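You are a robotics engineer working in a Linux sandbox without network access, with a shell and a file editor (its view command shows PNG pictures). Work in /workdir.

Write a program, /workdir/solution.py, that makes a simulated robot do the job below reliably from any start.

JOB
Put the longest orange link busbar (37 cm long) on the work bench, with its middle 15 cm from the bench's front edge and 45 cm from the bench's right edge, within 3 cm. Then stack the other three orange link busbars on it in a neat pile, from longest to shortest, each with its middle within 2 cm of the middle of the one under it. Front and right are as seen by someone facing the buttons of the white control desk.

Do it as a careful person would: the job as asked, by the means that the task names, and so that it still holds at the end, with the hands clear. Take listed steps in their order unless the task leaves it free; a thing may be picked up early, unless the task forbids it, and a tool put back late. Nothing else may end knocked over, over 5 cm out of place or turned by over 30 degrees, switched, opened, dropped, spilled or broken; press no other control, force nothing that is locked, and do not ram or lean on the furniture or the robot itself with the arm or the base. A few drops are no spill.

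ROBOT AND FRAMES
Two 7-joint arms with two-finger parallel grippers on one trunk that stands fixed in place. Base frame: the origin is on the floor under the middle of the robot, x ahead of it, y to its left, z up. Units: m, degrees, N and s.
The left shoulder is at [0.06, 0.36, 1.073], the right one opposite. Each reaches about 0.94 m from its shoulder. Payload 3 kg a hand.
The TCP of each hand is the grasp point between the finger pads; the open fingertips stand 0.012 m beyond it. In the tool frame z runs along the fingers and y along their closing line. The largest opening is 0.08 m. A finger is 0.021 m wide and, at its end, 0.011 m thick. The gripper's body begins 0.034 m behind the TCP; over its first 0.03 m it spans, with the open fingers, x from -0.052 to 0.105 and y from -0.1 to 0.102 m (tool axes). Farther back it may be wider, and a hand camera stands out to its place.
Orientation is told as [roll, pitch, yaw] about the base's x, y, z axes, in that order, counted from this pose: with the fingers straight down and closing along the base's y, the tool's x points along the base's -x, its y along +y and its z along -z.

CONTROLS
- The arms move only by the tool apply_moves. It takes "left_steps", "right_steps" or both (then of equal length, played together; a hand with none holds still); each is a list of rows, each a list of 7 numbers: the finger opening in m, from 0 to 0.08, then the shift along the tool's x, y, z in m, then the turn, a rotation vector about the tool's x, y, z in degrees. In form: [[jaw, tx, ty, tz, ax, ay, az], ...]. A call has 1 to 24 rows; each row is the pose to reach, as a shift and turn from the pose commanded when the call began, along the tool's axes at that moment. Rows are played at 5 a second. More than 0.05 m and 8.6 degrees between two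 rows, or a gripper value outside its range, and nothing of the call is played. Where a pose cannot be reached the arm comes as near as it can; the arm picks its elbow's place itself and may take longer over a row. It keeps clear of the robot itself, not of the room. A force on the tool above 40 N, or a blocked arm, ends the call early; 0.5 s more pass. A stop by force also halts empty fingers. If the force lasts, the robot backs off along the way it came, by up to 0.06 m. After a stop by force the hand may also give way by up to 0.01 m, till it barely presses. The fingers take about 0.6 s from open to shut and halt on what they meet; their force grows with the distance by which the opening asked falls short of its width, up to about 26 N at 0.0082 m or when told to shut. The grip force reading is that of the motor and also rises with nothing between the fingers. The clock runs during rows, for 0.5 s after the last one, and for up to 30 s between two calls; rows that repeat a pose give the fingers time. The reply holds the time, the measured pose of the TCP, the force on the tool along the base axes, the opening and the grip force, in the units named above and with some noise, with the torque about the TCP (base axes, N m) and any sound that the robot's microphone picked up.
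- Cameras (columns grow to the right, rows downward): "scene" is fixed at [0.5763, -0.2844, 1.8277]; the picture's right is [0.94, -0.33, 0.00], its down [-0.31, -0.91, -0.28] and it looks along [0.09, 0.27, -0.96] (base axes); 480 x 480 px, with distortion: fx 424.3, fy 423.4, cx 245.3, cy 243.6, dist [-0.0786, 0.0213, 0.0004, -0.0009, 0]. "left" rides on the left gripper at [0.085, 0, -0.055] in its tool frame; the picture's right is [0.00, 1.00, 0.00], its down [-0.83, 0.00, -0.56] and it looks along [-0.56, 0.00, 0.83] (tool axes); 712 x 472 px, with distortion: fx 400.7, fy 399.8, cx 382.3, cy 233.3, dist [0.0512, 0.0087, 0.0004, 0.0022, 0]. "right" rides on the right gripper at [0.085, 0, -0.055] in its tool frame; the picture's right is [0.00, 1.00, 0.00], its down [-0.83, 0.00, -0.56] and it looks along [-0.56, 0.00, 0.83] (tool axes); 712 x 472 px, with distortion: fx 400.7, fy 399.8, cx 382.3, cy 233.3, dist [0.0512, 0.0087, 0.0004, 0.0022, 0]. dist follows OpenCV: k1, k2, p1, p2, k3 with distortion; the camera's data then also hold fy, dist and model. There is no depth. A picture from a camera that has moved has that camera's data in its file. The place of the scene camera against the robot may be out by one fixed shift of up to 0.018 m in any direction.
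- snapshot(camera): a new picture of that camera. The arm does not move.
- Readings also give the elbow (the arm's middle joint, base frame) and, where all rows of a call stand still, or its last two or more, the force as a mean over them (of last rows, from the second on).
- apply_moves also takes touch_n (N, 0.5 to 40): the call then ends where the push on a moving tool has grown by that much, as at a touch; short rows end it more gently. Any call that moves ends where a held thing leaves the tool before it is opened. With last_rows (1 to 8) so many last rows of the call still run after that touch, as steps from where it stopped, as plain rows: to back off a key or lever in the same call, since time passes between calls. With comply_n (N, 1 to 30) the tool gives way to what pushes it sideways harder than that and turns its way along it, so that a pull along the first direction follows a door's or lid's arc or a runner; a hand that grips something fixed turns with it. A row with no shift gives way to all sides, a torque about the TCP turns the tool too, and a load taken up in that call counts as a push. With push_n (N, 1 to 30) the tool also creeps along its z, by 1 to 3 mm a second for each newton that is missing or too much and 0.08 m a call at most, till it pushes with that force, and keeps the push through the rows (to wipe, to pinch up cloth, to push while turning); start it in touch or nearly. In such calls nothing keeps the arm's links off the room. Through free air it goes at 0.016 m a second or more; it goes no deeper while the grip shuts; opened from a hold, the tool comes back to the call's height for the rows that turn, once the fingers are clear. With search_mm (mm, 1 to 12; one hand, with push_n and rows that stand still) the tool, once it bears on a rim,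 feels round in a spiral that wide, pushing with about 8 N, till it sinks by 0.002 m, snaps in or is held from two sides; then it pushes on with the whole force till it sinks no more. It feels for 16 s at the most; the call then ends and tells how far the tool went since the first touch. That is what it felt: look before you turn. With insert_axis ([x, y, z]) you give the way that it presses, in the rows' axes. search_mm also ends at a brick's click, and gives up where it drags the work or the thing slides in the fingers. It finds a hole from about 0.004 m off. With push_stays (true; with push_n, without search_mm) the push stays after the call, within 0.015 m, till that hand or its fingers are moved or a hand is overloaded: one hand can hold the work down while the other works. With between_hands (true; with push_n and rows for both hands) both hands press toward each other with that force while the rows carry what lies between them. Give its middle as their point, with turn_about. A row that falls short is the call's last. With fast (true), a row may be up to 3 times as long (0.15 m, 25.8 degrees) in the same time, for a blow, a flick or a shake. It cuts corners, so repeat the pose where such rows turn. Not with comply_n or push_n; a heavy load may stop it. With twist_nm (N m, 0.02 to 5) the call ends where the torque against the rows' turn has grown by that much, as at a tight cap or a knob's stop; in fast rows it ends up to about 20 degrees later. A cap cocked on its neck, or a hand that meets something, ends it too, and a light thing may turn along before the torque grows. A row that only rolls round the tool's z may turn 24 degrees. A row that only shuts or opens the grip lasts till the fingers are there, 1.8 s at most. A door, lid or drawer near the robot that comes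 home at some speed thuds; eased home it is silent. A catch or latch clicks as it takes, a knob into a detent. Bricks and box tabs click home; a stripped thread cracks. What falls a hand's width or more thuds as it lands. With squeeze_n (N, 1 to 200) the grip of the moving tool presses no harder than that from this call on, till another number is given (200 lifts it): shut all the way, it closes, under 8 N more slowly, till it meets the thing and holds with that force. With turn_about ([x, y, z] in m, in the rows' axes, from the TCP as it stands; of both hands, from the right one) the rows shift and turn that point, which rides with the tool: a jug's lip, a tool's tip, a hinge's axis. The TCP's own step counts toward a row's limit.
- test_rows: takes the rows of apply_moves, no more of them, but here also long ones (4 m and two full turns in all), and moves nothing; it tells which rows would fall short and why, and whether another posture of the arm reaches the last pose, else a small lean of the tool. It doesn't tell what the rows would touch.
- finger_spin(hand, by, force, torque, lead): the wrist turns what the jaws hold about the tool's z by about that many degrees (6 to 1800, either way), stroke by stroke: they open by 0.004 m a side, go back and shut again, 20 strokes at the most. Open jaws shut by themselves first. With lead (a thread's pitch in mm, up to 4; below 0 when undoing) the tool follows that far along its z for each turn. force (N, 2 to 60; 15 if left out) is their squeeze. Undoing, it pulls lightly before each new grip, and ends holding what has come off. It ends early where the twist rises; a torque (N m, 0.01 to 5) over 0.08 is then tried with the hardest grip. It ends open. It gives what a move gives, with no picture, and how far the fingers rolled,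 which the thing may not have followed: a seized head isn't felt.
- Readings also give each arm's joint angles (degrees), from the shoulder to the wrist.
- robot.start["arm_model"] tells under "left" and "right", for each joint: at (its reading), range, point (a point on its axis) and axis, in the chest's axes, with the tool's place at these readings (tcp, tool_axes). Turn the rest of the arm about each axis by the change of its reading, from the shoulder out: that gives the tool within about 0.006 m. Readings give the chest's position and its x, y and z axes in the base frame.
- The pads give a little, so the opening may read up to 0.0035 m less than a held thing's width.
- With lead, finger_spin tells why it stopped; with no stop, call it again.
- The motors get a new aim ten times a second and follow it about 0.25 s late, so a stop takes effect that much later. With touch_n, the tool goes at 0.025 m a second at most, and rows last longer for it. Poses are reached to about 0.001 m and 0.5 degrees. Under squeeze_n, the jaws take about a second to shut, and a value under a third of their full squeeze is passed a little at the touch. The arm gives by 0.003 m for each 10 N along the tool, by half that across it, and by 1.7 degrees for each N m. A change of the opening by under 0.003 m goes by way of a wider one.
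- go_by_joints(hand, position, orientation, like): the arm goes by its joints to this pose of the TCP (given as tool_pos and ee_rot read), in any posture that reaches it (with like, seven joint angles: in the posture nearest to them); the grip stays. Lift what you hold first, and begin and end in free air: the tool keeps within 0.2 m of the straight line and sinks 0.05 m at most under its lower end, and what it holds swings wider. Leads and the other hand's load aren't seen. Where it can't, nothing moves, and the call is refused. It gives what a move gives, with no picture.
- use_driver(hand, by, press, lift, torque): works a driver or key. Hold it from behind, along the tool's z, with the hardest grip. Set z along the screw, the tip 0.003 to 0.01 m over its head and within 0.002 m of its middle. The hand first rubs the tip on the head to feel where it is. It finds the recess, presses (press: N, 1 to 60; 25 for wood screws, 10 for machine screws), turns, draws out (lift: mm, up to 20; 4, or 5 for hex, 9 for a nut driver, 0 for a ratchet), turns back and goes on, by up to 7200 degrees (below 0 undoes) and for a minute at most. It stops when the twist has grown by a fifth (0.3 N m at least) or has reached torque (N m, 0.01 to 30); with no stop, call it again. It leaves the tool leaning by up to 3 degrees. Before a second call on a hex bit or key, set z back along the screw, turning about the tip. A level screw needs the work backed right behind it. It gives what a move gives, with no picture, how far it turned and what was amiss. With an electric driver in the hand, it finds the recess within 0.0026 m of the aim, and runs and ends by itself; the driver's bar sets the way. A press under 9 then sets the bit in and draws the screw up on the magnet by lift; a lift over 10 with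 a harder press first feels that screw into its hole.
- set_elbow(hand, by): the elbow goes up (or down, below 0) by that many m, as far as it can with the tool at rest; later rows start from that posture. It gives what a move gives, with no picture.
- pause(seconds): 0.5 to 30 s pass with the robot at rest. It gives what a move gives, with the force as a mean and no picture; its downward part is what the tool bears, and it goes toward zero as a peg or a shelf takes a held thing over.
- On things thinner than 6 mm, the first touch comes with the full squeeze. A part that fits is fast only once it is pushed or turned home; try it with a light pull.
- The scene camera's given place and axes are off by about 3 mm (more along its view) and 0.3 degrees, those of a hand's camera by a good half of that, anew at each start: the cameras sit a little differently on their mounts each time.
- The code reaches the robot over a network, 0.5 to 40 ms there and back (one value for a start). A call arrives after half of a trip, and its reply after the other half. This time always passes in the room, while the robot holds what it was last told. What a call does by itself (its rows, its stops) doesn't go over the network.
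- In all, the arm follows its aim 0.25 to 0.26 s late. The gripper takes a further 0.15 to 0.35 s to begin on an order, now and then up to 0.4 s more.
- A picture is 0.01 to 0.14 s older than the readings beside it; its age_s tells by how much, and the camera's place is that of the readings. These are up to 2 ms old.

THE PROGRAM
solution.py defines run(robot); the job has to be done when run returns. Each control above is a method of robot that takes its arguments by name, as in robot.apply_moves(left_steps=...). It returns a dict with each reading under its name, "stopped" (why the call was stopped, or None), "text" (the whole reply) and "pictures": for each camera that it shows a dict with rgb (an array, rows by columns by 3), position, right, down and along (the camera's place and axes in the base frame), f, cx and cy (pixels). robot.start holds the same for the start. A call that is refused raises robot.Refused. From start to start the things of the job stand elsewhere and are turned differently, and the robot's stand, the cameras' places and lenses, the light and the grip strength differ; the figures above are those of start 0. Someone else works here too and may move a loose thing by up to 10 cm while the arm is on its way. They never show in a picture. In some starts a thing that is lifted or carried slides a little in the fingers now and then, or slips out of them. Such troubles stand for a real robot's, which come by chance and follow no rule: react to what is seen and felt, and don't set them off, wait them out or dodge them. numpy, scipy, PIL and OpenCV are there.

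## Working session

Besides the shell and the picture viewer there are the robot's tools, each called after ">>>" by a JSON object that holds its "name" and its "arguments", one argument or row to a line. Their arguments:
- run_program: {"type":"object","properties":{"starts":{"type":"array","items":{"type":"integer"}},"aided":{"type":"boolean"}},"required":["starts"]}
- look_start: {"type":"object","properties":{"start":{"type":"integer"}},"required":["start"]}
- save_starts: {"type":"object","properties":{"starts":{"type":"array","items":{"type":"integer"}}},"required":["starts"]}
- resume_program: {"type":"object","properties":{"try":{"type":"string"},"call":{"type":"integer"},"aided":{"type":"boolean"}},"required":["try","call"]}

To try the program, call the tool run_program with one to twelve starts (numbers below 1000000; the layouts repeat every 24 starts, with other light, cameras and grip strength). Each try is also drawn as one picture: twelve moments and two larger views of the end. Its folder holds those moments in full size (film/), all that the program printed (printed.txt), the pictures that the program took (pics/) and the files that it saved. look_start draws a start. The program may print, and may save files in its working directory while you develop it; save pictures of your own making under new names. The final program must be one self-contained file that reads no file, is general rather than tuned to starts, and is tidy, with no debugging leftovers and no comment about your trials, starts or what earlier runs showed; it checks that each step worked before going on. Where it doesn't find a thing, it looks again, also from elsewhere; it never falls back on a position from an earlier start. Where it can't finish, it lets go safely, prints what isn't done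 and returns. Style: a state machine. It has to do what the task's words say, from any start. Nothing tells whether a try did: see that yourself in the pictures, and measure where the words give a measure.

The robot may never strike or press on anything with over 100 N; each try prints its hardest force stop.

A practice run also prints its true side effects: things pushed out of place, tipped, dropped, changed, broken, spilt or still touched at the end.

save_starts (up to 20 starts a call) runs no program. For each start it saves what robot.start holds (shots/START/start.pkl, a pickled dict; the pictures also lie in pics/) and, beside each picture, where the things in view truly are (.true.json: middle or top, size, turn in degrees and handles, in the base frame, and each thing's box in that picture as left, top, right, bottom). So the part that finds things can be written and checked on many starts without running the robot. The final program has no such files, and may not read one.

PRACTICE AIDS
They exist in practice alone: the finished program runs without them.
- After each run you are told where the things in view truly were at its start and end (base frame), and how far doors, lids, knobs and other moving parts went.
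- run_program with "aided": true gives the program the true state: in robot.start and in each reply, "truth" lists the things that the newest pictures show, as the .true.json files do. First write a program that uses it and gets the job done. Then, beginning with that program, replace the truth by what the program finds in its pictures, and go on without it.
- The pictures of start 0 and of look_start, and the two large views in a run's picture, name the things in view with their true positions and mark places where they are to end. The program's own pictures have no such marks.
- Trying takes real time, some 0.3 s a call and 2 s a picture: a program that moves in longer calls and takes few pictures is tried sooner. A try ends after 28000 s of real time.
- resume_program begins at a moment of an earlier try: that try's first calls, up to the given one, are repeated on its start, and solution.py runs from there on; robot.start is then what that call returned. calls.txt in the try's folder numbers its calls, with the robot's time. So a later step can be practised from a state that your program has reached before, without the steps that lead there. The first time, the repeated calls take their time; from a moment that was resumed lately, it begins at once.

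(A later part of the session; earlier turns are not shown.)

>>> {"name": "run_program", "arguments": {
  "starts": [21,10],
  "aided": true
}}

```text
start 21: the program ran to its end; ended at 782 s after 450 calls; force stops 0; side effects: none; picture: runs/017_start21/film.png
truly, at the start (base frame, m): link busbar middle [0.593, -0.166, 0.864], turned -90.0 degrees; bench front strip top [0.695, 0.54, 0.86], turned -90.0 degrees; link busbar middle [0.791, -0.156, 0.864], turned 102.0 degrees; link busbar middle [0.63, 0.15, 0.864], turned -90.0 degrees; link busbar middle [0.73, 0.15, 0.864], turned -90.0 degrees; main switch middle [0.865, 0.216, 0.927], turned to 90.0 degrees (shut 0.0, open 90.0); mode switch middle [0.865, 0.281, 0.927], turned to 0.0 degrees (shut 0.0, open 90.0); vacuum switch middle [0.865, 0.346, 0.927], turned to 0.0 degrees (shut 0.0, open 90.0); swing across button middle [0.865, 0.405, 0.923], slid to -0.0 (shut 0.0, open 0.004); knurled nut middle [0.91, 0.025, 0.901], turned -90.0 degrees; emergency stop button middle [0.988, 0.221, 0.944], slid to 0.0 (shut 0.0, open 0.008)
truly, at the end (base frame, m): link busbar middle [0.707, -0.208, 0.864], turned -89.0 degrees; bench front strip top [0.695, 0.54, 0.86], turned -90.0 degrees; link busbar middle [0.707, -0.209, 0.872], turned 90.0 degrees; link busbar middle [0.707, -0.21, 0.88], turned -89.0 degrees; link busbar middle [0.706, -0.21, 0.888], turned -90.0 degrees
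truly, parts that move: main switch turns from 0 (shut) to 90 (open) degrees: 90 at the start, 90 to 90 on the way, 90 at the end; mode switch turns from 0 (shut) to 90 (open) degrees: 0 at the start, 0 to 0 on the way, 0 at the end; vacuum switch turns from 0 (shut) to 90 (open) degrees: 0 at the start, 0 to 0 on the way, 0 at the end; swing across button slides from 0 (shut) to 4 (open) mm: -0 at the start, -0 to -0 on the way, -0 at the end; emergency stop button slides from 0 (shut) to 8 (open) mm: 0 at the start, 0 to 0 on the way, 0 at the end; degreaser bottle trigger turns from 0 (shut) to 20 (open) degrees: -0 at the start, -0 to -0 on the way, -0 at the end; scanner button slides from 0 (shut) to 3 (open) mm: -0 at the start, -0 to -0 on the way, -0 at the end; lower button slides from 0 (shut) to 4 (open) mm: -0 at the start, -0 to -0 on the way, -0 at the end
Done: the four busbars are piled at the spot, from longest to shortest.

start 10: the program ran to its end; ended at 809 s after 451 calls; force stops 1, the hardest at 40 N; side effects: none; picture: runs/017_start10/film.png
truly, at the start (base frame, m): link busbar middle [0.613, -0.158, 0.864], turned -90.0 degrees; link busbar middle [0.797, -0.235, 0.864], turned -91.0 degrees; link busbar middle [0.63, 0.2, 0.864], turned -90.0 degrees; link busbar middle [0.717, 0.226, 0.864], turned -109.0 degrees; used cap bin middle [0.915, -0.37, 0.882], turned -90.0 degrees; main switch middle [0.865, 0.266, 0.927], turned to 90.0 degrees (shut 0.0, open 90.0); used port cap middle [0.935, -0.332, 0.875], turned -90.0 degrees
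truly, at the end (base frame, m): link busbar middle [0.708, -0.171, 0.864], turned -90.0 degrees; bench front strip top [0.695, 0.59, 0.86], turned -90.0 degrees; link busbar middle [0.709, -0.169, 0.872], turned -89.0 degrees; link busbar middle [0.709, -0.167, 0.88], turned -89.0 degrees; link busbar middle [0.709, -0.171, 0.888], turned -89.0 degrees
truly, parts that move: main switch turns from 0 (shut) to 90 (open) degrees: 90 at the start, 90 to 90 on the way, 90 at the end; scanner button slides from 0 (shut) to 3 (open) mm: -0 at the start, -0 to -0 on the way, -0 at the end; degreaser bottle trigger turns from 0 (shut) to 20 (open) degrees: -0 at the start, -0 to -0 on the way, -0 at the end; mode switch turns from 0 (shut) to 90 (open) degrees: 0 at the start, 0 to 0 on the way, 0 at the end; vacuum switch turns from 0 (shut) to 90 (open) degrees: 0 at the start, 0 to 0 on the way, 0 at the end; swing across button slides from 0 (shut) to 4 (open) mm: -0 at the start, -0 to -0 on the way, -0 at the end; lower button slides from 0 (shut) to 4 (open) mm: -0 at the start, -0 to -0 on the way, -0 at the end; reset button slides from 0 (shut) to 4 (open) mm: -0 at the start, -0 to -0 on the way, -0 at the end
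Done: the four busbars are piled at the spot, from longest to shortest.
```

```bash
cd /workdir; ls; ls dev runs; wc -l src/*
```

```text
dev
pics
runs
shots
solution.py
src
start0
dev:
build.sh
core.py
data.py
ed.py
footer.py
geo.py
h.png
h_drop.py
h_turn.py
m.png
mont.py
p.py
p.sh
q.sh
s2.py
scenes0.png
scenes1.png
show.py
sol_013.py
survey.py
t1.py
t10.py
t11.py
t2.py
t3.py
t4.py
t5.py
t6.py
t7.py
t8.py
t9.py
v.py

runs:
003_start23
004_start23
005_start0
005_start10
005_start12
005_start16
005_start17
005_start18
005_start21
005_start22
005_start3
005_start5
005_start6
005_start9
006_start0
007_start1
007_start11
007_start14
007_start15
007_start19
007_start2
007_start4
007_start7
008_start14
009_start14
010_start14
011_start14
012_start14
013_start0
013_start11
013_start14
013_start7
014_start21
014_start3
014_start6
014_start9
015_start17
015_start18
015_start20
015_start23
015_start3
015_start9
016_start21
016_start6
017_start10
017_start21
  363 src/a_see.py
  393 src/b_plan.py
  415 src/c_act.py
 1171 total
```

```bash
cd /workdir; cat src/a_see.py
```

```text
"""Piles four link busbars, longest first, at a measured spot of the work bench.

A state machine looks at the bench with the hand cameras, plans one move of one
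bar, does it under the eye of the camera and the force sensor, and looks again.
Lengths are in m and angles in radians, in the robot's base frame.
"""
from copy import copy
from dataclasses import dataclass, replace
from enum import Enum, auto

import cv2
import numpy as np
from scipy import ndimage
from scipy.spatial.transform import Rotation

# The job.
FROM_FRONT, FROM_RIGHT = 0.15, 0.45

# How far a bar may lie from a place and still count as there: along it, across it and in degrees.
GOAL_TOLERANCE = (0.012, 0.012, 15)
PILE_TOLERANCE = (0.008, 0.004, 2.5)
SURVEY_TOLERANCE = (0.018, 0.016, 4)

# A link busbar: an orange sleeve with a label in its middle and two bare ends.
BAR_LENGTHS = (0.368, 0.328, 0.288, 0.248)
BAR_WIDTH, BAR_HEIGHT, BARE_END = 0.022, 0.008, 0.024
LABEL_LENGTH, LABEL_WIDTH = 0.050, 0.014

# The robot. Its tools always point straight down; a hand's yaw is that of its camera's line of sight.
HANDS = ("right", "left")
SIDE = {"right": -1, "left": 1}
SHOULDER = {hand: np.array([0.06, 0.36 * SIDE[hand]]) for hand in HANDS}
REACH, FARTHEST = 0.785, 1.05
FINGERTIP, FINGER_WIDTH, FINGER_THICKNESS = 0.012, 0.021, 0.012
FULL_OPENING = 0.08

# The map of the bench's surroundings: its cell and its extent.
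CELL = 0.004
MAP_X, MAP_Y = np.arange(0.2, 1.3, CELL), np.arange(-1.2, 1.0, CELL)


# ---------------------------------------------------------------- geometry

def first(results):
    """The first result that is something, or None."""
    return next(filter(None, results), None)


def heading(yaw):
    return np.stack([np.cos(yaw), np.sin(yaw)], axis=-1)


def across(yaw):
    return heading(yaw + np.pi / 2)


def half_turn(angle):
    """The angle folded into +-90 degrees: a bar looks the same from both ends."""
    return (angle + np.pi / 2) % np.pi - np.pi / 2


def at_height(xy, z):
    return np.concatenate([xy, np.full(np.shape(xy)[:-1] + (1,), z)], axis=-1)


def ticks(half, step):
    """Evenly spaced values round 0 that reach at least to +-half."""
    count = int(np.ceil(half / step - 1e-9))
    return np.arange(-count, count + 1) * step


def map_points():
    return np.stack(np.meshgrid(MAP_X, MAP_Y, indexing="ij"), axis=-1)


@dataclass(frozen=True)
class Bar:
    """Where a bar lies; its level is the number of bars under it."""
    length: float
    middle: np.ndarray
    yaw: float
    level: int = 0
    label_up: bool = True
    on_edge: bool = False

    @property
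    def width(self):
        return BAR_HEIGHT if self.on_edge else BAR_WIDTH

    @property
    def top(self):
        """The height of its top over the bench."""
        return self.level * BAR_HEIGHT + (BAR_WIDTH if self.on_edge else BAR_HEIGHT)

    def points(self):
        count = int(self.length / 0.006)
        return self.middle + np.linspace(-0.5, 0.5, count)[:, None] * self.length * heading(self.yaw)

    def gap(self, points):
        """The distance of points from the bar's outline, below 0 inside it."""
        along = np.abs((points - self.middle) @ heading(self.yaw)) - self.length / 2
        aside = np.abs((points - self.middle) @ across(self.yaw)) - self.width / 2
        outside = np.hypot(np.maximum(along, 0), np.maximum(aside, 0))
        return outside + np.minimum(np.maximum(along, aside), 0)

    def overlaps(self, other):
        return self.gap(other.points()).min() < 0.003

    def lies_like(self, other, along, aside, degrees):
        shift = self.middle - other.middle
        return (abs(shift @ heading(other.yaw)) <= along and abs(shift @ across(other.yaw)) <= aside
                and abs(half_turn(self.yaw - other.yaw)) <= np.radians(degrees))


# ------------------------------------------------------------------ seeing

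class View:
    """A hand camera's picture, to be sampled at points of the room."""

    def __init__(self, picture, tcp, tool_axes, opening):
        self.picture = picture
        finger = np.array([[x, opening / 2 + y, z] for x in (-0.014, 0.014)
                           for y, z in ((-0.002, 0.015), (0.017, 0.015), (-0.002, -0.03), (0.034, -0.03))])
        self.usable = ~self._outlines(tcp + finger * (1, side, 1) @ tool_axes.T for side in (-1, 1))
        rgb = cv2.GaussianBlur(picture["rgb"].astype(np.float32), (0, 0), 0.7) + 1
        grey = rgb[self.usable & (np.ptp(rgb, axis=2) < 0.35 * rgb.max(axis=2))][::7]
        self.rgb = rgb / np.median(grey / grey.mean(axis=1, keepdims=True), axis=0)
        self.layers = np.dstack([self._orange(), self.usable]).astype(np.float32)

    def _outlines(self, bodies):
        """The pixels that these convex bodies cover, each given by its corners."""
        covered = np.zeros(self.picture["rgb"].shape[:2], np.uint8)
        for corners in bodies:
            pixels = np.stack(self.pixels(corners), axis=-1)
            if np.abs(pixels).max() < 4000:
                cv2.fillConvexPoly(covered, cv2.convexHull(pixels.astype(np.int32)), 1)
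        return covered.astype(bool)

    def without(self, bars, z, margin):
        """This view with some bars blotted out, down to the bench at height z."""
        pieces = []
        for bar in bars:
            line = replace(bar, length=bar.length + 2 * margin).points()
            rims = np.stack([at_height(line + side * (bar.width / 2 + margin) * across(bar.yaw), height)
                             for side in (-1, 1) for height in (z, z + bar.top)], axis=1)
            pieces += list(np.concatenate([rims[:-1], rims[1:]], axis=1))
        view = copy(self)
        view.usable = self.usable & ~self._outlines(pieces)
        view.layers = self.layers * view.usable[..., None]
        return view

    def _orange(self):
        """For each pixel, from 0 to 1: how surely it has a sleeve's strong orange and not that of copper."""
        red, green, blue = np.moveaxis(self.rgb, 2, 0)
        hue = (green - blue) / np.maximum(red - blue, 1)
        strength = np.where((hue > 0.24) & (hue < 0.58) & (red > 35), (red - blue) / red, 0)
        strong = strength[self.usable & (strength > 0.6)]
        full = np.median(strong) if strong.size > 200 else 0.77
        near_sleeve = np.clip(0.5 + (cv2.dilate(strength, np.ones((3, 3))) / full - 0.82) / 0.16, 0, 1)
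        return np.minimum(near_sleeve, np.clip(2 * strength / full - 0.6, 0, 1)) * self.usable

    def pixels(self, points):
        picture = self.picture
        rays = points - picture["position"]
        depth = np.maximum(rays @ picture["along"], 1e-3)
        x, y = rays @ picture["right"] / depth, rays @ picture["down"] / depth
        x, y = np.clip(x, -4, 4), np.clip(y, -4, 4)
        k1, k2, p1, p2, k3 = picture["dist"]
        r2 = x * x + y * y
        gain = 1 + r2 * (k1 + r2 * (k2 + r2 * k3))
        column = picture["cx"] + picture["f"] * (x * gain + 2 * p1 * x * y + p2 * (r2 + 2 * x * x))
        row = picture["cy"] + picture["fy"] * (y * gain + p1 * (r2 + 2 * y * y) + 2 * p2 * x * y)
        return column.astype(np.float32), row.astype(np.float32)

    def sample(self, layer, xy, z):
        """A layer's values at a 2-D array of places at one height; 0 outside the picture."""
        return cv2.remap(np.asarray(layer, np.float32), *self.pixels(at_height(xy, z)), cv2.INTER_LINEAR)

    def shows(self, xy, z):
        return self.sample(self.usable, xy[None], z)[0] > 0.9

    def orange_share(self, xy, z):
        orange, usable = self.sample(self.layers, xy[None], z)[0].sum(axis=0)
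        return orange / (usable + 1)


@dataclass
class Sighting:
    """A bar as one view shows it, and how many of its label's edges and of its ends were in view."""
    bar: Bar
    score: float
    label_edges: int
    ends: int

    @property
    def centred(self):
        """Whether enough was seen to tell where the bar's middle is."""
        return self.label_edges + self.ends > 0

    @property
    def measured(self):
        """Whether enough was seen to tell the bar's length."""
        return self.ends == 2 or (self.ends == 1 and self.label_edges == 2)


def best_match(view, guesses, z, along, aside, turns, step):
    """The best fit of one of the guesses, which are kinds of bar at one place, when shifted and turned.

    Orange counts for a fit where the sleeve would be, and against it on the label, on the bare
    ends and beside the bar. There it must also show at the foot's height, or it is just the bar's
    flank. Gives the score, the bar and the share of orange in these four zones.
    """
    s, t = ticks(along, step), ticks(aside, step)
    rim_s, rim_t = int(max(BAR_LENGTHS) / 2 / step) + 1, int(BAR_WIDTH / step)
    strip_s, strip_t = ticks(s[-1] + rim_s * step, step), ticks(t[-1] + rim_t * step, step)

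    def box(sums, length, width):
        rows, columns = int(width / 2 / step), int(length / 2 / step)
        band = sums[rim_t + rows + 1:][:len(t)] - sums[rim_t - rows:][:len(t)]
        return band[:, rim_s + columns + 1:][:, :len(s)] - band[:, rim_s - columns:][:, :len(s)]

    matches = []
    centre, foot_z = guesses[0].middle, z - guesses[0].top
    for yaw in guesses[0].yaw + turns:
        places = centre + strip_s[None, :, None] * heading(yaw) + strip_t[:, None, None] * across(yaw)
        top, foot = view.sample(view.layers, places, z), view.sample(view.layers, places, foot_z)
        top, solid = cv2.integral(top), cv2.integral(np.minimum(top, foot))
        for guess in guesses:
            sleeved = guess.length - 2 * BARE_END
            label = box(top, LABEL_LENGTH, LABEL_WIDTH) * guess.label_up
            sleeve = box(top, sleeved, guess.width) - label
            bare = box(top, guess.length, guess.width) - sleeve - label
            beside = box(solid, sleeved, guess.width + 0.01) - box(solid, sleeved, guess.width)
            scores = sleeve @ [2, -1] + label @ [-3, 1] - 0.3 * bare[..., 0] - beside[..., 0]
            row, column = np.unravel_index(scores.argmax(), scores.shape)
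            bar = replace(guess, middle=centre + s[column] * heading(yaw) + t[row] * across(yaw), yaw=yaw)
            shares = [zone[row, column, 0] / (zone[row, column, 1] + 5) for zone in (sleeve, label, bare, beside)]
            matches.append((scores[row, column] * step ** 2, bar, shares))
    return max(matches, key=lambda match: match[0])


def locate(view, guess, z, along, aside, degrees=9, lengths=None):
    """Looks near the guess for a bar whose top is at height z. Gives a sighting or None."""
    guesses = [replace(guess, length=length, label_up=label_up) for length in lengths or [guess.length]
               for label_up in ([False] if guess.on_edge else [guess.label_up, not guess.label_up])]
    _, bar, _ = best_match(view, guesses, z, along, aside, np.radians(ticks(degrees, 1.5)), 0.002)
    score, bar, shares = best_match(view, [bar], z, 0.005, 0.003, np.radians(ticks(1.5, 0.3)), 0.002 / 3)
    sleeve, label, bare, beside = shares
    if score < 0.025 * BAR_WIDTH or sleeve < 0.76 or label > 0.5 or bare > 0.7:
        return None
    if beside > (0.65 if bar.label_up else 0.3):
        return None

    def edges_in_view(distance):
        probes = (distance + np.array([[-0.006], [0.006]])) * heading(bar.yaw)
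        return sum(bool(view.shows(bar.middle + side * probes, z).all()) for side in (-1, 1))

    label_edges = edges_in_view(LABEL_LENGTH / 2) if bar.label_up else 0
    seen = Sighting(bar, score, label_edges, edges_in_view(bar.length / 2 - BARE_END))
    if not seen.centred:
        aside = (bar.middle - guess.middle) @ across(bar.yaw)
        seen.bar = replace(bar, middle=guess.middle + aside * across(bar.yaw))
    return seen


def sightings_in(view, z, lengths, on_edge):
    """What the view shows of bars of these lengths whose tops are at height z."""
    places = map_points()
    orange = view.sample(view.layers[..., 0], places, z)
    dx, dy = np.gradient(cv2.GaussianBlur(orange, (0, 0), 1))
    xx, yy, xy = (cv2.GaussianBlur(product, (0, 0), 4) for product in (dx * dx, dy * dy, dx * dy))
    stripe = np.hypot(xx - yy, 2 * xy) * (orange > 0.5) * (places[..., 0] < FARTHEST)
    for _ in range(14):
        peak = np.unravel_index(stripe.argmax(), stripe.shape)
        if stripe[peak] < 0.012:
            break
        piece = Bar(0.08, places[peak], np.arctan2(2 * xy[peak], xx[peak] - yy[peak]) / 2 + np.pi / 2)
        stripe[piece.gap(places) < 0.006] = 0
        seen = locate(view, replace(piece, on_edge=on_edge), z, 0.16, 0.02, lengths=lengths)
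        if seen:
            stripe[seen.bar.gap(places) < 0.004] = 0
            if seen.bar.middle[0] < FARTHEST:
                yield seen


def find_bars(views, z):
    """The bars that lie on the bench at height z, by length: for each length and place the clearest sighting."""
    sightings = [seen for view in views for seen in sightings_in(view, z + BAR_HEIGHT, BAR_LENGTHS, False)]
    bars = {}
    for seen in sorted(sightings, key=lambda seen: -seen.score):
        if seen.measured and not any(bar.lies_like(seen.bar, 0.03, 0.011, 4) for bar in bars.values()):
            bars.setdefault(seen.bar.length, seen.bar)
    return bars


def height_of_bars(pairs, heights):
    """Of these heights, the one at which the orange in both views of each pair coincides, or None."""
    places = map_points()
    shares = []
    for z in heights:
        both = either = 0.0
        for pair in pairs:
            a, b = (view.sample(view.layers, places, z) for view in pair)
            both += np.minimum(a[..., 0], b[..., 0]).sum()
            either += (np.maximum(a[..., 0], b[..., 0]) * a[..., 1] * b[..., 1]).sum()
        shares.append(both / (either + 100))
    shares = ndimage.gaussian_filter1d(shares, 1.0)
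    return float(heights[shares.argmax()]) if shares.max() > 0.3 else None


def bare_bench(view, z, bars):
    """The map's cells where the view shows the bare bench top: the even surface that the bars lie on."""
    shade = np.log(cv2.GaussianBlur(view.rgb, (0, 0), 1.3) + 8)
    slope = np.hypot(cv2.Sobel(shade, -1, 1, 0, scale=1 / 8), cv2.Sobel(shade, -1, 0, 1, scale=1 / 8)).max(axis=2)
    even = view.usable & (slope < max(0.009, 3.5 * np.median(slope)))
    seeds = np.concatenate([bar.points() + aside * across(bar.yaw)
                            for bar in bars for aside in (-0.05, -0.035, 0.035, 0.05)])
    seeds = seeds[view.sample(even, seeds[None], z)[0] > 0.99]
    if len(seeds) < 10:
        return np.zeros((len(MAP_X), len(MAP_Y)), bool)
    columns, rows = (np.rint(axis).astype(int) for axis in view.pixels(at_height(seeds, z)))
    tint = cv2.GaussianBlur(shade - shade.mean(axis=2, keepdims=True), (0, 0), 2)
    even &= np.linalg.norm(tint - np.median(tint[rows, columns], axis=0), axis=2) < 0.06
    disc = cv2.getStructuringElement(cv2.MORPH_ELLIPSE, (7, 7))
    parts, _ = ndimage.label(cv2.erode(even.astype(np.uint8), disc))
    hits = np.bincount(parts[rows, columns], minlength=parts.max() + 1)
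    hits[0] = 0
    bare = cv2.dilate(((parts == hits.argmax()) & (parts > 0)).astype(np.uint8), disc, iterations=2).astype(bool)
    holes, _ = ndimage.label(~bare)
    bare |= np.bincount(holes.ravel())[holes] < 120
    return view.sample(bare & view.usable, map_points(), z) > 0.5


def straight_edge(bare, seen, axis):
    """The line (a point and its direction) along which the bench begins on that axis of the map, or None."""
    places = map_points()
    if axis == 1:
        bare, seen, places = bare.T, seen.T, places.swapaxes(0, 1)
    lanes = np.flatnonzero(bare.any(axis=0))
    starts = bare[:, lanes].argmax(axis=0)
    points, in_view = places[starts, lanes], seen[np.maximum(starts - 5, 0), lanes]
    best_score, best = 40, None
    for yaw in np.pi / 2 * axis + np.radians(ticks(15, 0.5)) if len(points) else ():
        depths = points @ heading(yaw)
        inside = depths[None, :] - depths[:, None]
        on_line = (np.abs(inside) < 0.005) & in_view
        scores = on_line.sum(axis=1) - 2 * (inside < -0.012).sum(axis=1)
        if scores.max() > best_score:
            best_score, best = scores.max(), points[on_line[scores.argmax()]]
    if best is None:
        return None
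    direction = np.linalg.svd(best - best.mean(axis=0), full_matrices=False)[2][0]
    return best.mean(axis=0), direction * np.sign(direction[1 - axis])


def bench_edges(views, z, bars):
    """The bench's front and right edge, or None. Stretches that a bar lies along are left out."""
    places = map_points()
    bare = np.any([bare_bench(view, z, bars) for view in views], axis=0)
    seen = np.any([view.sample(view.usable, places, z) > 0.9 for view in views], axis=0)
    seen &= np.min([bar.gap(places) for bar in bars], axis=0) > 0.012
    front, right = straight_edge(bare, seen, 0), straight_edge(bare, seen, 1)
    return (front, right) if front and right and abs(front[1] @ right[1]) < 0.05 else None
```

```bash
cd /workdir; cat src/b_plan.py
```

```text
# ------------------------------------------------------ what is known of the bench

class Bench:
    """The bench top: its height, its front and right edge, the room on it and the bars.

    The bars are kept by length, in the order in which they came to lie, so of two
    that overlap the later one is on top.
    """

    TRIM = 0.005  # the bare top ends this far inside the bench's edges

    def __init__(self, z, front, right):
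        self.z = z
        self.felt = False  # whether a touch has confirmed z
        self.leftward = front[1]
        self.inward = np.array([self.leftward[1], -self.leftward[0]])
        self.corner = ((front[0] @ self.inward - self.TRIM) * self.inward
                       + (right[0] @ self.leftward - self.TRIM) * self.leftward)
        self.goal = Bar(BAR_LENGTHS[0], self.place(FROM_FRONT, FROM_RIGHT),
                        np.arctan2(self.leftward[1], self.leftward[0]))
        self.bars = {}
        self.taken = self.inside(map_points()) > 0
        self.room_map = None

    def place(self, from_front, from_right):
        return self.corner + np.multiply.outer(from_front, self.inward) + np.multiply.outer(from_right, self.leftward)

    def inside(self, points):
        return np.minimum((points - self.corner) @ self.inward, (points - self.corner) @ self.leftward)

    def underside(self, bar):
        return self.z + bar.level * BAR_HEIGHT

    def top(self, bar):
        return self.z + bar.top

    def room(self, points):
        """The distance of points from the nearest thing on the bench that is no bar, below 0 inside it."""
        cells = np.moveaxis((points - [MAP_X[0], MAP_Y[0]]) / CELL, -1, 0)
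        return ndimage.map_coordinates(self.room_map, cells, order=1, mode="nearest")

    def others(self, bar):
        return [other for other in self.bars.values() if other.length != bar.length]

    def settled(self, bar):
        """The bar with the level at which it rests if it was laid there last."""
        below = [other.level for other in self.others(bar) if other.gap(bar.middle) < 0]
        return replace(bar, level=1 + max(below, default=-1))

    def forget(self, bar):
        self.bars.pop(bar.length, None)

    def record(self, bar):
        """Notes that a bar has come to lie somewhere new."""
        self.forget(bar)
        self.bars[bar.length] = self.settled(bar)

    def topmost(self, bar):
        """The bar that has to be lifted first to free this one: itself if nothing lies on it."""
        order = list(self.bars)
        for length in order[order.index(bar.length) + 1:]:
            if bar.overlaps(self.bars[length]):
                return self.topmost(self.bars[length])
        return bar

    def piled(self):
        """How many bars, from the longest on, lie where and how the job wants them."""
        for count, length in enumerate(BAR_LENGTHS):
            bar = self.bars.get(length)
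            tolerance = PILE_TOLERANCE if count else GOAL_TOLERANCE
            if not (bar and bar.label_up and bar.level == count and bar.lies_like(self.target(count), *tolerance)):
                return count
        return len(BAR_LENGTHS)

    def target(self, count):
        """Where the next bar belongs when so many are piled."""
        below = self.bars[BAR_LENGTHS[count - 1]] if count else self.goal
        return replace(below, length=BAR_LENGTHS[count], level=count)

    def identify(self, views, place):
        """The bar that the views show at about this place and level, or None."""
        sightings = [locate(view, place, self.top(place), 0.12, 0.016, lengths=BAR_LENGTHS) for view in views]
        sightings = [seen for seen in sightings if seen and seen.measured]
        return max(sightings, key=lambda seen: seen.score).bar if sightings else None

    def update_bars(self, views):
        """Keeps the bars that are still in place and those under them, then searches for the others."""
        known, lost = list(self.bars.values()), self.missing()
        kept, new = {}, []
        for bar in reversed(known):
            covered = any(bar.overlaps(upper) for upper in [*kept.values(), *new])
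            seen = bar if covered else self.identify(views, bar)
            if seen and seen.length == bar.length:
                kept[bar.length] = bar if seen.lies_like(bar, *SURVEY_TOLERANCE) else seen
            elif seen and seen.length in lost and seen.length not in self.bars:
                kept[bar.length] = bar
                new.append(self.identify(views, replace(seen, level=bar.level + 1)) or seen)
                lost.remove(seen.length)
            else:
                lost.append(bar.length)
        while lost:
            found = find_bars([view.without([*kept.values(), *new], self.z, 0.003) for view in views], self.z)
            bar = first(map(found.get, lost))
            if bar is None:
                break
            new.append(bar)
            lost.remove(bar.length)
            kept.update({under.length: under for under in known if under.length in lost and under.overlaps(bar)})
            lost = [length for length in lost if length not in kept]
        self.bars = {bar.length: kept[bar.length] for bar in known if bar.length in kept}
        for bar in reversed(new):
            self.record(bar)

    def missing(self):
        return [length for length in BAR_LENGTHS if length not in self.bars]

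    def find_bar_on_edge(self, views):
        """Searches for a missing bar that has come to stand on its narrow side."""
        views = [view.without(self.bars.values(), self.z, 0.003) for view in views]
        sightings = [seen for view in views for seen in sightings_in(view, self.z + BAR_WIDTH, self.missing(), True)
                     if seen.centred and seen.score > 0.1 * seen.bar.width]
        if sightings:
            self.record(max(sightings, key=lambda seen: seen.score).bar)

    def update_room(self, views):
        """Maps as taken whatever the views show that is neither bare bench nor a bar."""
        places = map_points()
        bars = list(self.bars.values())
        bare, seen = np.zeros((2, *self.taken.shape), bool)
        for view in views:
            cells = bare_bench(view, self.z, bars)
            bare |= cells
            seen |= cells.any() & (view.sample(view.usable, places, self.z) > 0.9)
        rim = np.min([bar.gap(places) - bar.top + BAR_HEIGHT for bar in bars], axis=0)
        unclear = np.where(seen, ~bare, self.taken) & (self.inside(places) > 0.02)
        solid = ndimage.binary_opening(unclear & (rim > 0.024), iterations=2)
        self.taken = ndimage.binary_dilation(solid, iterations=5, mask=unclear & (rim > 0))
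        inside, outside = ndimage.distance_transform_edt(self.taken), ndimage.distance_transform_edt(~self.taken)
        self.room_map = CELL * (outside - inside)


# ---------------------------------------------------------------- planning

def rectangle(along, aside):
    spans = [np.linspace(low, high, int((high - low) / 0.012) + 2) for low, high in (along, aside)]
    return np.stack(np.meshgrid(*spans), axis=-1).reshape(-1, 2)


def footprint(bar):
    return rectangle((-bar.length / 2, bar.length / 2), (-BAR_WIDTH / 2, BAR_WIDTH / 2))


def spread(shape, middles, yaws):
    """The points of a shape for each of several places and yaws."""
    yaws = np.broadcast_to(yaws, len(middles))
    return middles[:, None] + shape[:, :1] * heading(yaws)[:, None] + shape[:, 1:] * across(yaws)[:, None]


def sweep(places):
    """Middles and yaws, closely spaced, on the straight ways between the places."""
    poses = []
    for start, end in zip(places, places[1:]):
        count = int(np.linalg.norm(end.middle - start.middle) / 0.015 + abs(end.yaw - start.yaw) / 0.08) + 2
        poses.append(np.linspace([*start.middle, start.yaw], [*end.middle, end.yaw], count))
    poses = np.concatenate(poses)
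    return poses[:, :2], poses[:, 2]


def facing(hand, bar):
    """The bar with its yaw told so that this hand's wrist can take it."""
    return replace(bar, yaw=bar.yaw % np.pi - (np.pi if hand == "left" else 0))


# The gripper's body and its camera, from above.
HAND_SHAPE = np.concatenate([rectangle((-0.036, 0.036), (-0.102, 0.102)), rectangle((-0.105, 0.052), (-0.03, 0.03))])


@dataclass(frozen=True)
class Grip:
    """How a hand meets a bar: where, counted from its middle along and across it, and opened how wide.

    The fingers close on the bar's sides, or, if it presses, both fingertips stand on its top.
    """
    hand: str
    offset: float = 0.0
    opening: float = 0.04
    aside: float = 0.0
    presses: bool = False

    def tcp(self, bar):
        return bar.middle + self.offset * heading(bar.yaw) + self.aside * across(bar.yaw)

    def turn(self):
        return self.presses * SIDE[self.hand] * np.pi / 2

    def yaw(self, bar):
        return bar.yaw + self.turn()

    def _on_bar(self, shape):
        return spread(shape, np.array([[self.offset, self.aside]]), self.turn())[0]

    def body(self):
        return self._on_bar(HAND_SHAPE)

    def fingers(self):
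        one = rectangle((-FINGER_WIDTH / 2, FINGER_WIDTH / 2), (self.opening / 2, self.opening / 2 + FINGER_THICKNESS))
        return self._on_bar(np.concatenate([one, one * [1, -1]]))

    def stretch(self, middles, yaws):
        """How far the hand is from its shoulder when the bar is at each of these places."""
        tcps = spread(np.array([[self.offset, self.aside]]), middles, yaws)[:, 0]
        return np.linalg.norm(tcps - SHOULDER[self.hand], axis=-1)


@dataclass
class Move:
    """One bar taken from where it lies along a route of places to its end, or turned over where it lies."""
    bar: Bar
    grip: Grip
    route: list
    end: Bar
    turns_over: bool = False


class Planner:
    """Chooses the next move. One hand lays the whole pile, so that its camera's errors cancel."""

    CENTRED = 0.021   # a grip this near the middle carries a bar level
    BAR_ROOM = 0.037  # from a bar's outline to the middle line of the next, for a finger between them
    BESIDE = 0.06     # from here the carrying hand's camera sees the pile
    STUB = 0.016      # from the pinch to the bar's end when it is turned over

    def __init__(self, bench, failed_grips, hand_room):
        self.bench = bench
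        self.failed_grips = failed_grips
        self.hand_room = hand_room  # between the gripper's body and other things
        self.stacker = min(HANDS, key=lambda hand: np.linalg.norm(bench.goal.middle - SHOULDER[hand]))
        self.count = bench.piled()
        self.target = bench.target(self.count)

    def next_move(self, may_drag):
        bench = self.bench
        wanted = bench.bars[self.target.length]
        loose = [bar for bar in bench.others(wanted) if bar.length not in BAR_LENGTHS[:self.count]]
        in_the_way = [bar for bar in loose if self.target.gap(bar.points()).min() < self.BAR_ROOM]
        if bench.topmost(wanted) is not wanted:
            in_the_way = [wanted]
        if in_the_way:
            return first(self.set_aside(bench.topmost(bar), may_drag) for bar in in_the_way)
        near = 3 * self.BAR_ROOM if may_drag else self.BAR_ROOM
        neighbours = [bench.topmost(bar) for bar in loose if wanted.gap(bar.points()).min() < near]
        move = self.stack(wanted) if wanted.label_up else self.turn_over(wanted)
        return move or first(self.set_aside(bar, may_drag) for bar in [wanted, *neighbours])

    def fits(self, grip, bar, middles, reach=REACH):
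        """For each of these middles of the bar: whether the grip is in reach and touches nothing else."""
        fits = grip.stretch(middles, bar.yaw) < reach
        fits &= self.bench.room(spread(grip.body(), middles, bar.yaw)).min(axis=1) > self.hand_room
        fingers = spread(grip.fingers(), middles, bar.yaw)
        for other in self.bench.others(bar):
            if other.level >= bar.level:
                margin = 0.003 if grip.presses else 0.004 + 0.003 * (other.level - bar.level)
                fits &= other.gap(fingers).min(axis=1) > margin
        return fits

    def can_pinch(self, bar):
        """Whether the bar seems to lie flat, and grips on it have not failed again and again."""
        return not bar.on_edge and sum(bar.gap(spot) < 0.005 for spot in self.failed_grips) < 3

    def best_grip(self, bar, hand, presses=False):
        """Of the hand's grips that fit the bar the one nearest to its middle, or None."""
        bar = facing(hand, bar)
        if presses:
            grips = (Grip(hand, offset, 0.06, aside, True) for aside in (0, -0.006, 0.006, -0.012, 0.012)
                     for offset in sorted(ticks(bar.length / 2 - 0.055, 0.01), key=abs))
        elif self.can_pinch(bar):
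            grips = (Grip(hand, offset, opening) for offset in sorted(ticks(bar.length / 2 - 0.025, 0.01), key=abs)
                     for opening in (0.04, 0.032))
        else:
            return None
        return first(grip for grip in grips if self.fits(grip, bar, bar.middle[None])[0]
                     and sum(np.linalg.norm(grip.tcp(bar) - spot) < 0.012 for spot in self.failed_grips) < 2 + presses)

    def stack(self, bar):
        """The move that lays the bar on the pile, if one can."""
        start, end = facing(self.stacker, bar), facing(self.stacker, self.target)
        grip = self.best_grip(bar, self.stacker)
        if grip is None or abs(grip.offset) > self.CENTRED:
            return None
        stops = [replace(end, middle=end.middle + side * self.BESIDE * across(end.yaw)) for side in (-1, 1)]
        for stop in sorted(stops, key=lambda stop: np.linalg.norm(stop.middle - start.middle)) if self.count else [end]:
            route = self.route(grip, start, stop)
            if route and self.passable(grip, [stop, end]):
                return Move(start, grip, route, end)
        return None

    def can_turn_over(self, hand, bar, middles):
        """For each of these middles: whether the hand has room at both ends of the bar, and reach to raise it."""
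        offsets = np.linspace(-1, 1, 5) * (bar.length / 2 - self.STUB)
        return np.all([self.fits(Grip(hand, offset), facing(hand, bar), middles, REACH - 0.07)
                       for offset in offsets], axis=0)

    def turn_over(self, bar):
        """The move that turns the bar label up where it lies, if one can."""
        if self.can_pinch(bar) and bar.level == 0 and self.bench.inside(bar.points()).min() > 0.045:
            for hand in HANDS:
                if self.can_turn_over(hand, bar, bar.middle[None])[0]:
                    start = facing(hand, bar)
                    return Move(start, Grip(hand, self.STUB - bar.length / 2), [], start, turns_over=True)
        return None

    def set_aside(self, bar, may_drag):
        """The shortest move to a free spot, best one from which the bar can be laid on the pile."""
        bench = self.bench
        grips = [self.best_grip(bar, hand, presses) for hand in HANDS for presses in {False, may_drag}]
        from_front, from_right = np.meshgrid(np.arange(0.05, 0.36, 0.01), np.arange(0.15, 1.1, 0.02))
        spots = bench.place(from_front.ravel(), from_right.ravel())
        spots = spots[np.linalg.norm(spots - bar.middle, axis=1) > 0.025]
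        options = []
        for yaw in (bench.goal.yaw, bar.yaw):
            laid = replace(bar, yaw=yaw, level=0, on_edge=False)
            middles, costs = self.rate_spots(laid, spots)
            costs += 0.2 * abs(np.sin(yaw - bench.goal.yaw))
            ways = np.linalg.norm(middles - bar.middle, axis=1)
            sideways = (np.abs((middles - bar.middle) @ heading(bar.yaw)) < 0.011) & (yaw == bar.yaw)
            for grip in filter(None, grips):
                end = facing(grip.hand, laid)
                efforts = (20 if grip.presses else 1) * ways + 3 * abs(grip.offset)
                possible = self.fits(grip, end, middles) & (sideways | (not grip.presses))
                options += [(costs[i] + efforts[i], grip, replace(end, middle=middles[i]))
                            for i in np.flatnonzero(possible)]
        for _, grip, end in sorted(options, key=lambda option: option[0])[:300:3]:
            start = facing(grip.hand, bar)
            route = self.route(grip, start, end)
            if route:
                return Move(start, grip, route, end)
        return None

    def rate_spots(self, bar, middles):
        """Those of these middles at which the bar lies clear of all else and can be taken again, and their costs."""
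        bench = self.bench
        line = spread(rectangle((-bar.length / 2, bar.length / 2), (0, 0)), middles, bar.yaw)
        gaps = np.min([other.gap(line).min(axis=1) for other in [bench.goal, *bench.others(bar)]], axis=0)
        free = (gaps > self.BAR_ROOM + 0.008) & (bench.room(line).min(axis=1) > 0.03)
        free &= bench.inside(line).min(axis=1) > (0.03 if bar.label_up else 0.055)
        middles, gaps = middles[free], gaps[free]
        costs = np.full(len(middles), np.inf)
        for hand in HANDS:
            ready = hand == self.stacker if bar.label_up else self.can_turn_over(hand, bar, middles)
            cost = 1 - ready + 4 * np.maximum(Grip(hand).stretch(middles, bar.yaw) - (REACH - 0.03), 0)
            costs = np.minimum(costs, np.where(self.fits(Grip(hand), facing(hand, bar), middles), cost, np.inf))
        costs += (0.5 * np.linalg.norm(middles - bench.goal.middle, axis=1)
                  + 5 * np.maximum(self.BAR_ROOM + 0.02 - gaps, 0) + 3 * np.maximum(0.07 - bench.inside(middles), 0))
        return middles[costs < np.inf], costs[costs < np.inf]

    def route(self, grip, start, end):
        """The places to pass: straight to the end, or else, when carrying, by way of one nearby."""
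        shifts = [] if grip.presses else sorted(rectangle((-0.12, 0.06), (-0.12, 0.12))[::3], key=np.linalg.norm)
        routes = [[end]] + [[replace(start, middle=start.middle + shift), end] for shift in shifts]
        return first(route for route in routes if self.passable(grip, [start, *route]))

    def passable(self, grip, places):
        """Whether the way is in reach and over the bench, and nowhere leads too near to something."""
        bench, bar = self.bench, places[0]
        middles, yaws = sweep(places)
        if grip.stretch(middles, yaws).max() > REACH or bench.inside(middles).min() < 0:
            return False
        checks = [(bench.room, footprint(bar), 0.01), (bench.room, grip.body(), self.hand_room)]
        if grip.presses:
            checks += [(other.gap, footprint(bar), 0.01) for other in bench.others(bar)]
        for distance, shape, wanted in checks:
            room = distance(spread(shape, middles, yaws)).min(axis=1)
            if room.min() < min(wanted, room[0]) - 0.002:
                return False
        return True


def plan_move(bench, failed_grips):
    """The next move: with ample room for the hand, else with little, and by dragging only if no grip fits.

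    The map counts a thing's shadow as part of it, so a little less than no room is still enough.
    """
    choices = [(0.012, False), (0.002, False), (0.012, True), (-0.008, False), (-0.008, True)]
    return first(Planner(bench, failed_grips, hand_room).next_move(may_drag) for hand_room, may_drag in choices)


def carrying_height(bench, grip, start, end):
    """For a bar's underside: as low as clears all on the way, so that a bar that slips does not fall far."""
    shape = np.concatenate([footprint(start), replace(grip, opening=BAR_WIDTH).fingers()])
    swept = spread(shape, *sweep([start, end]))
    return max([bench.top(other) for other in bench.others(start) if other.gap(swept).min() < 0.015] + [bench.z]) + 0.014
```

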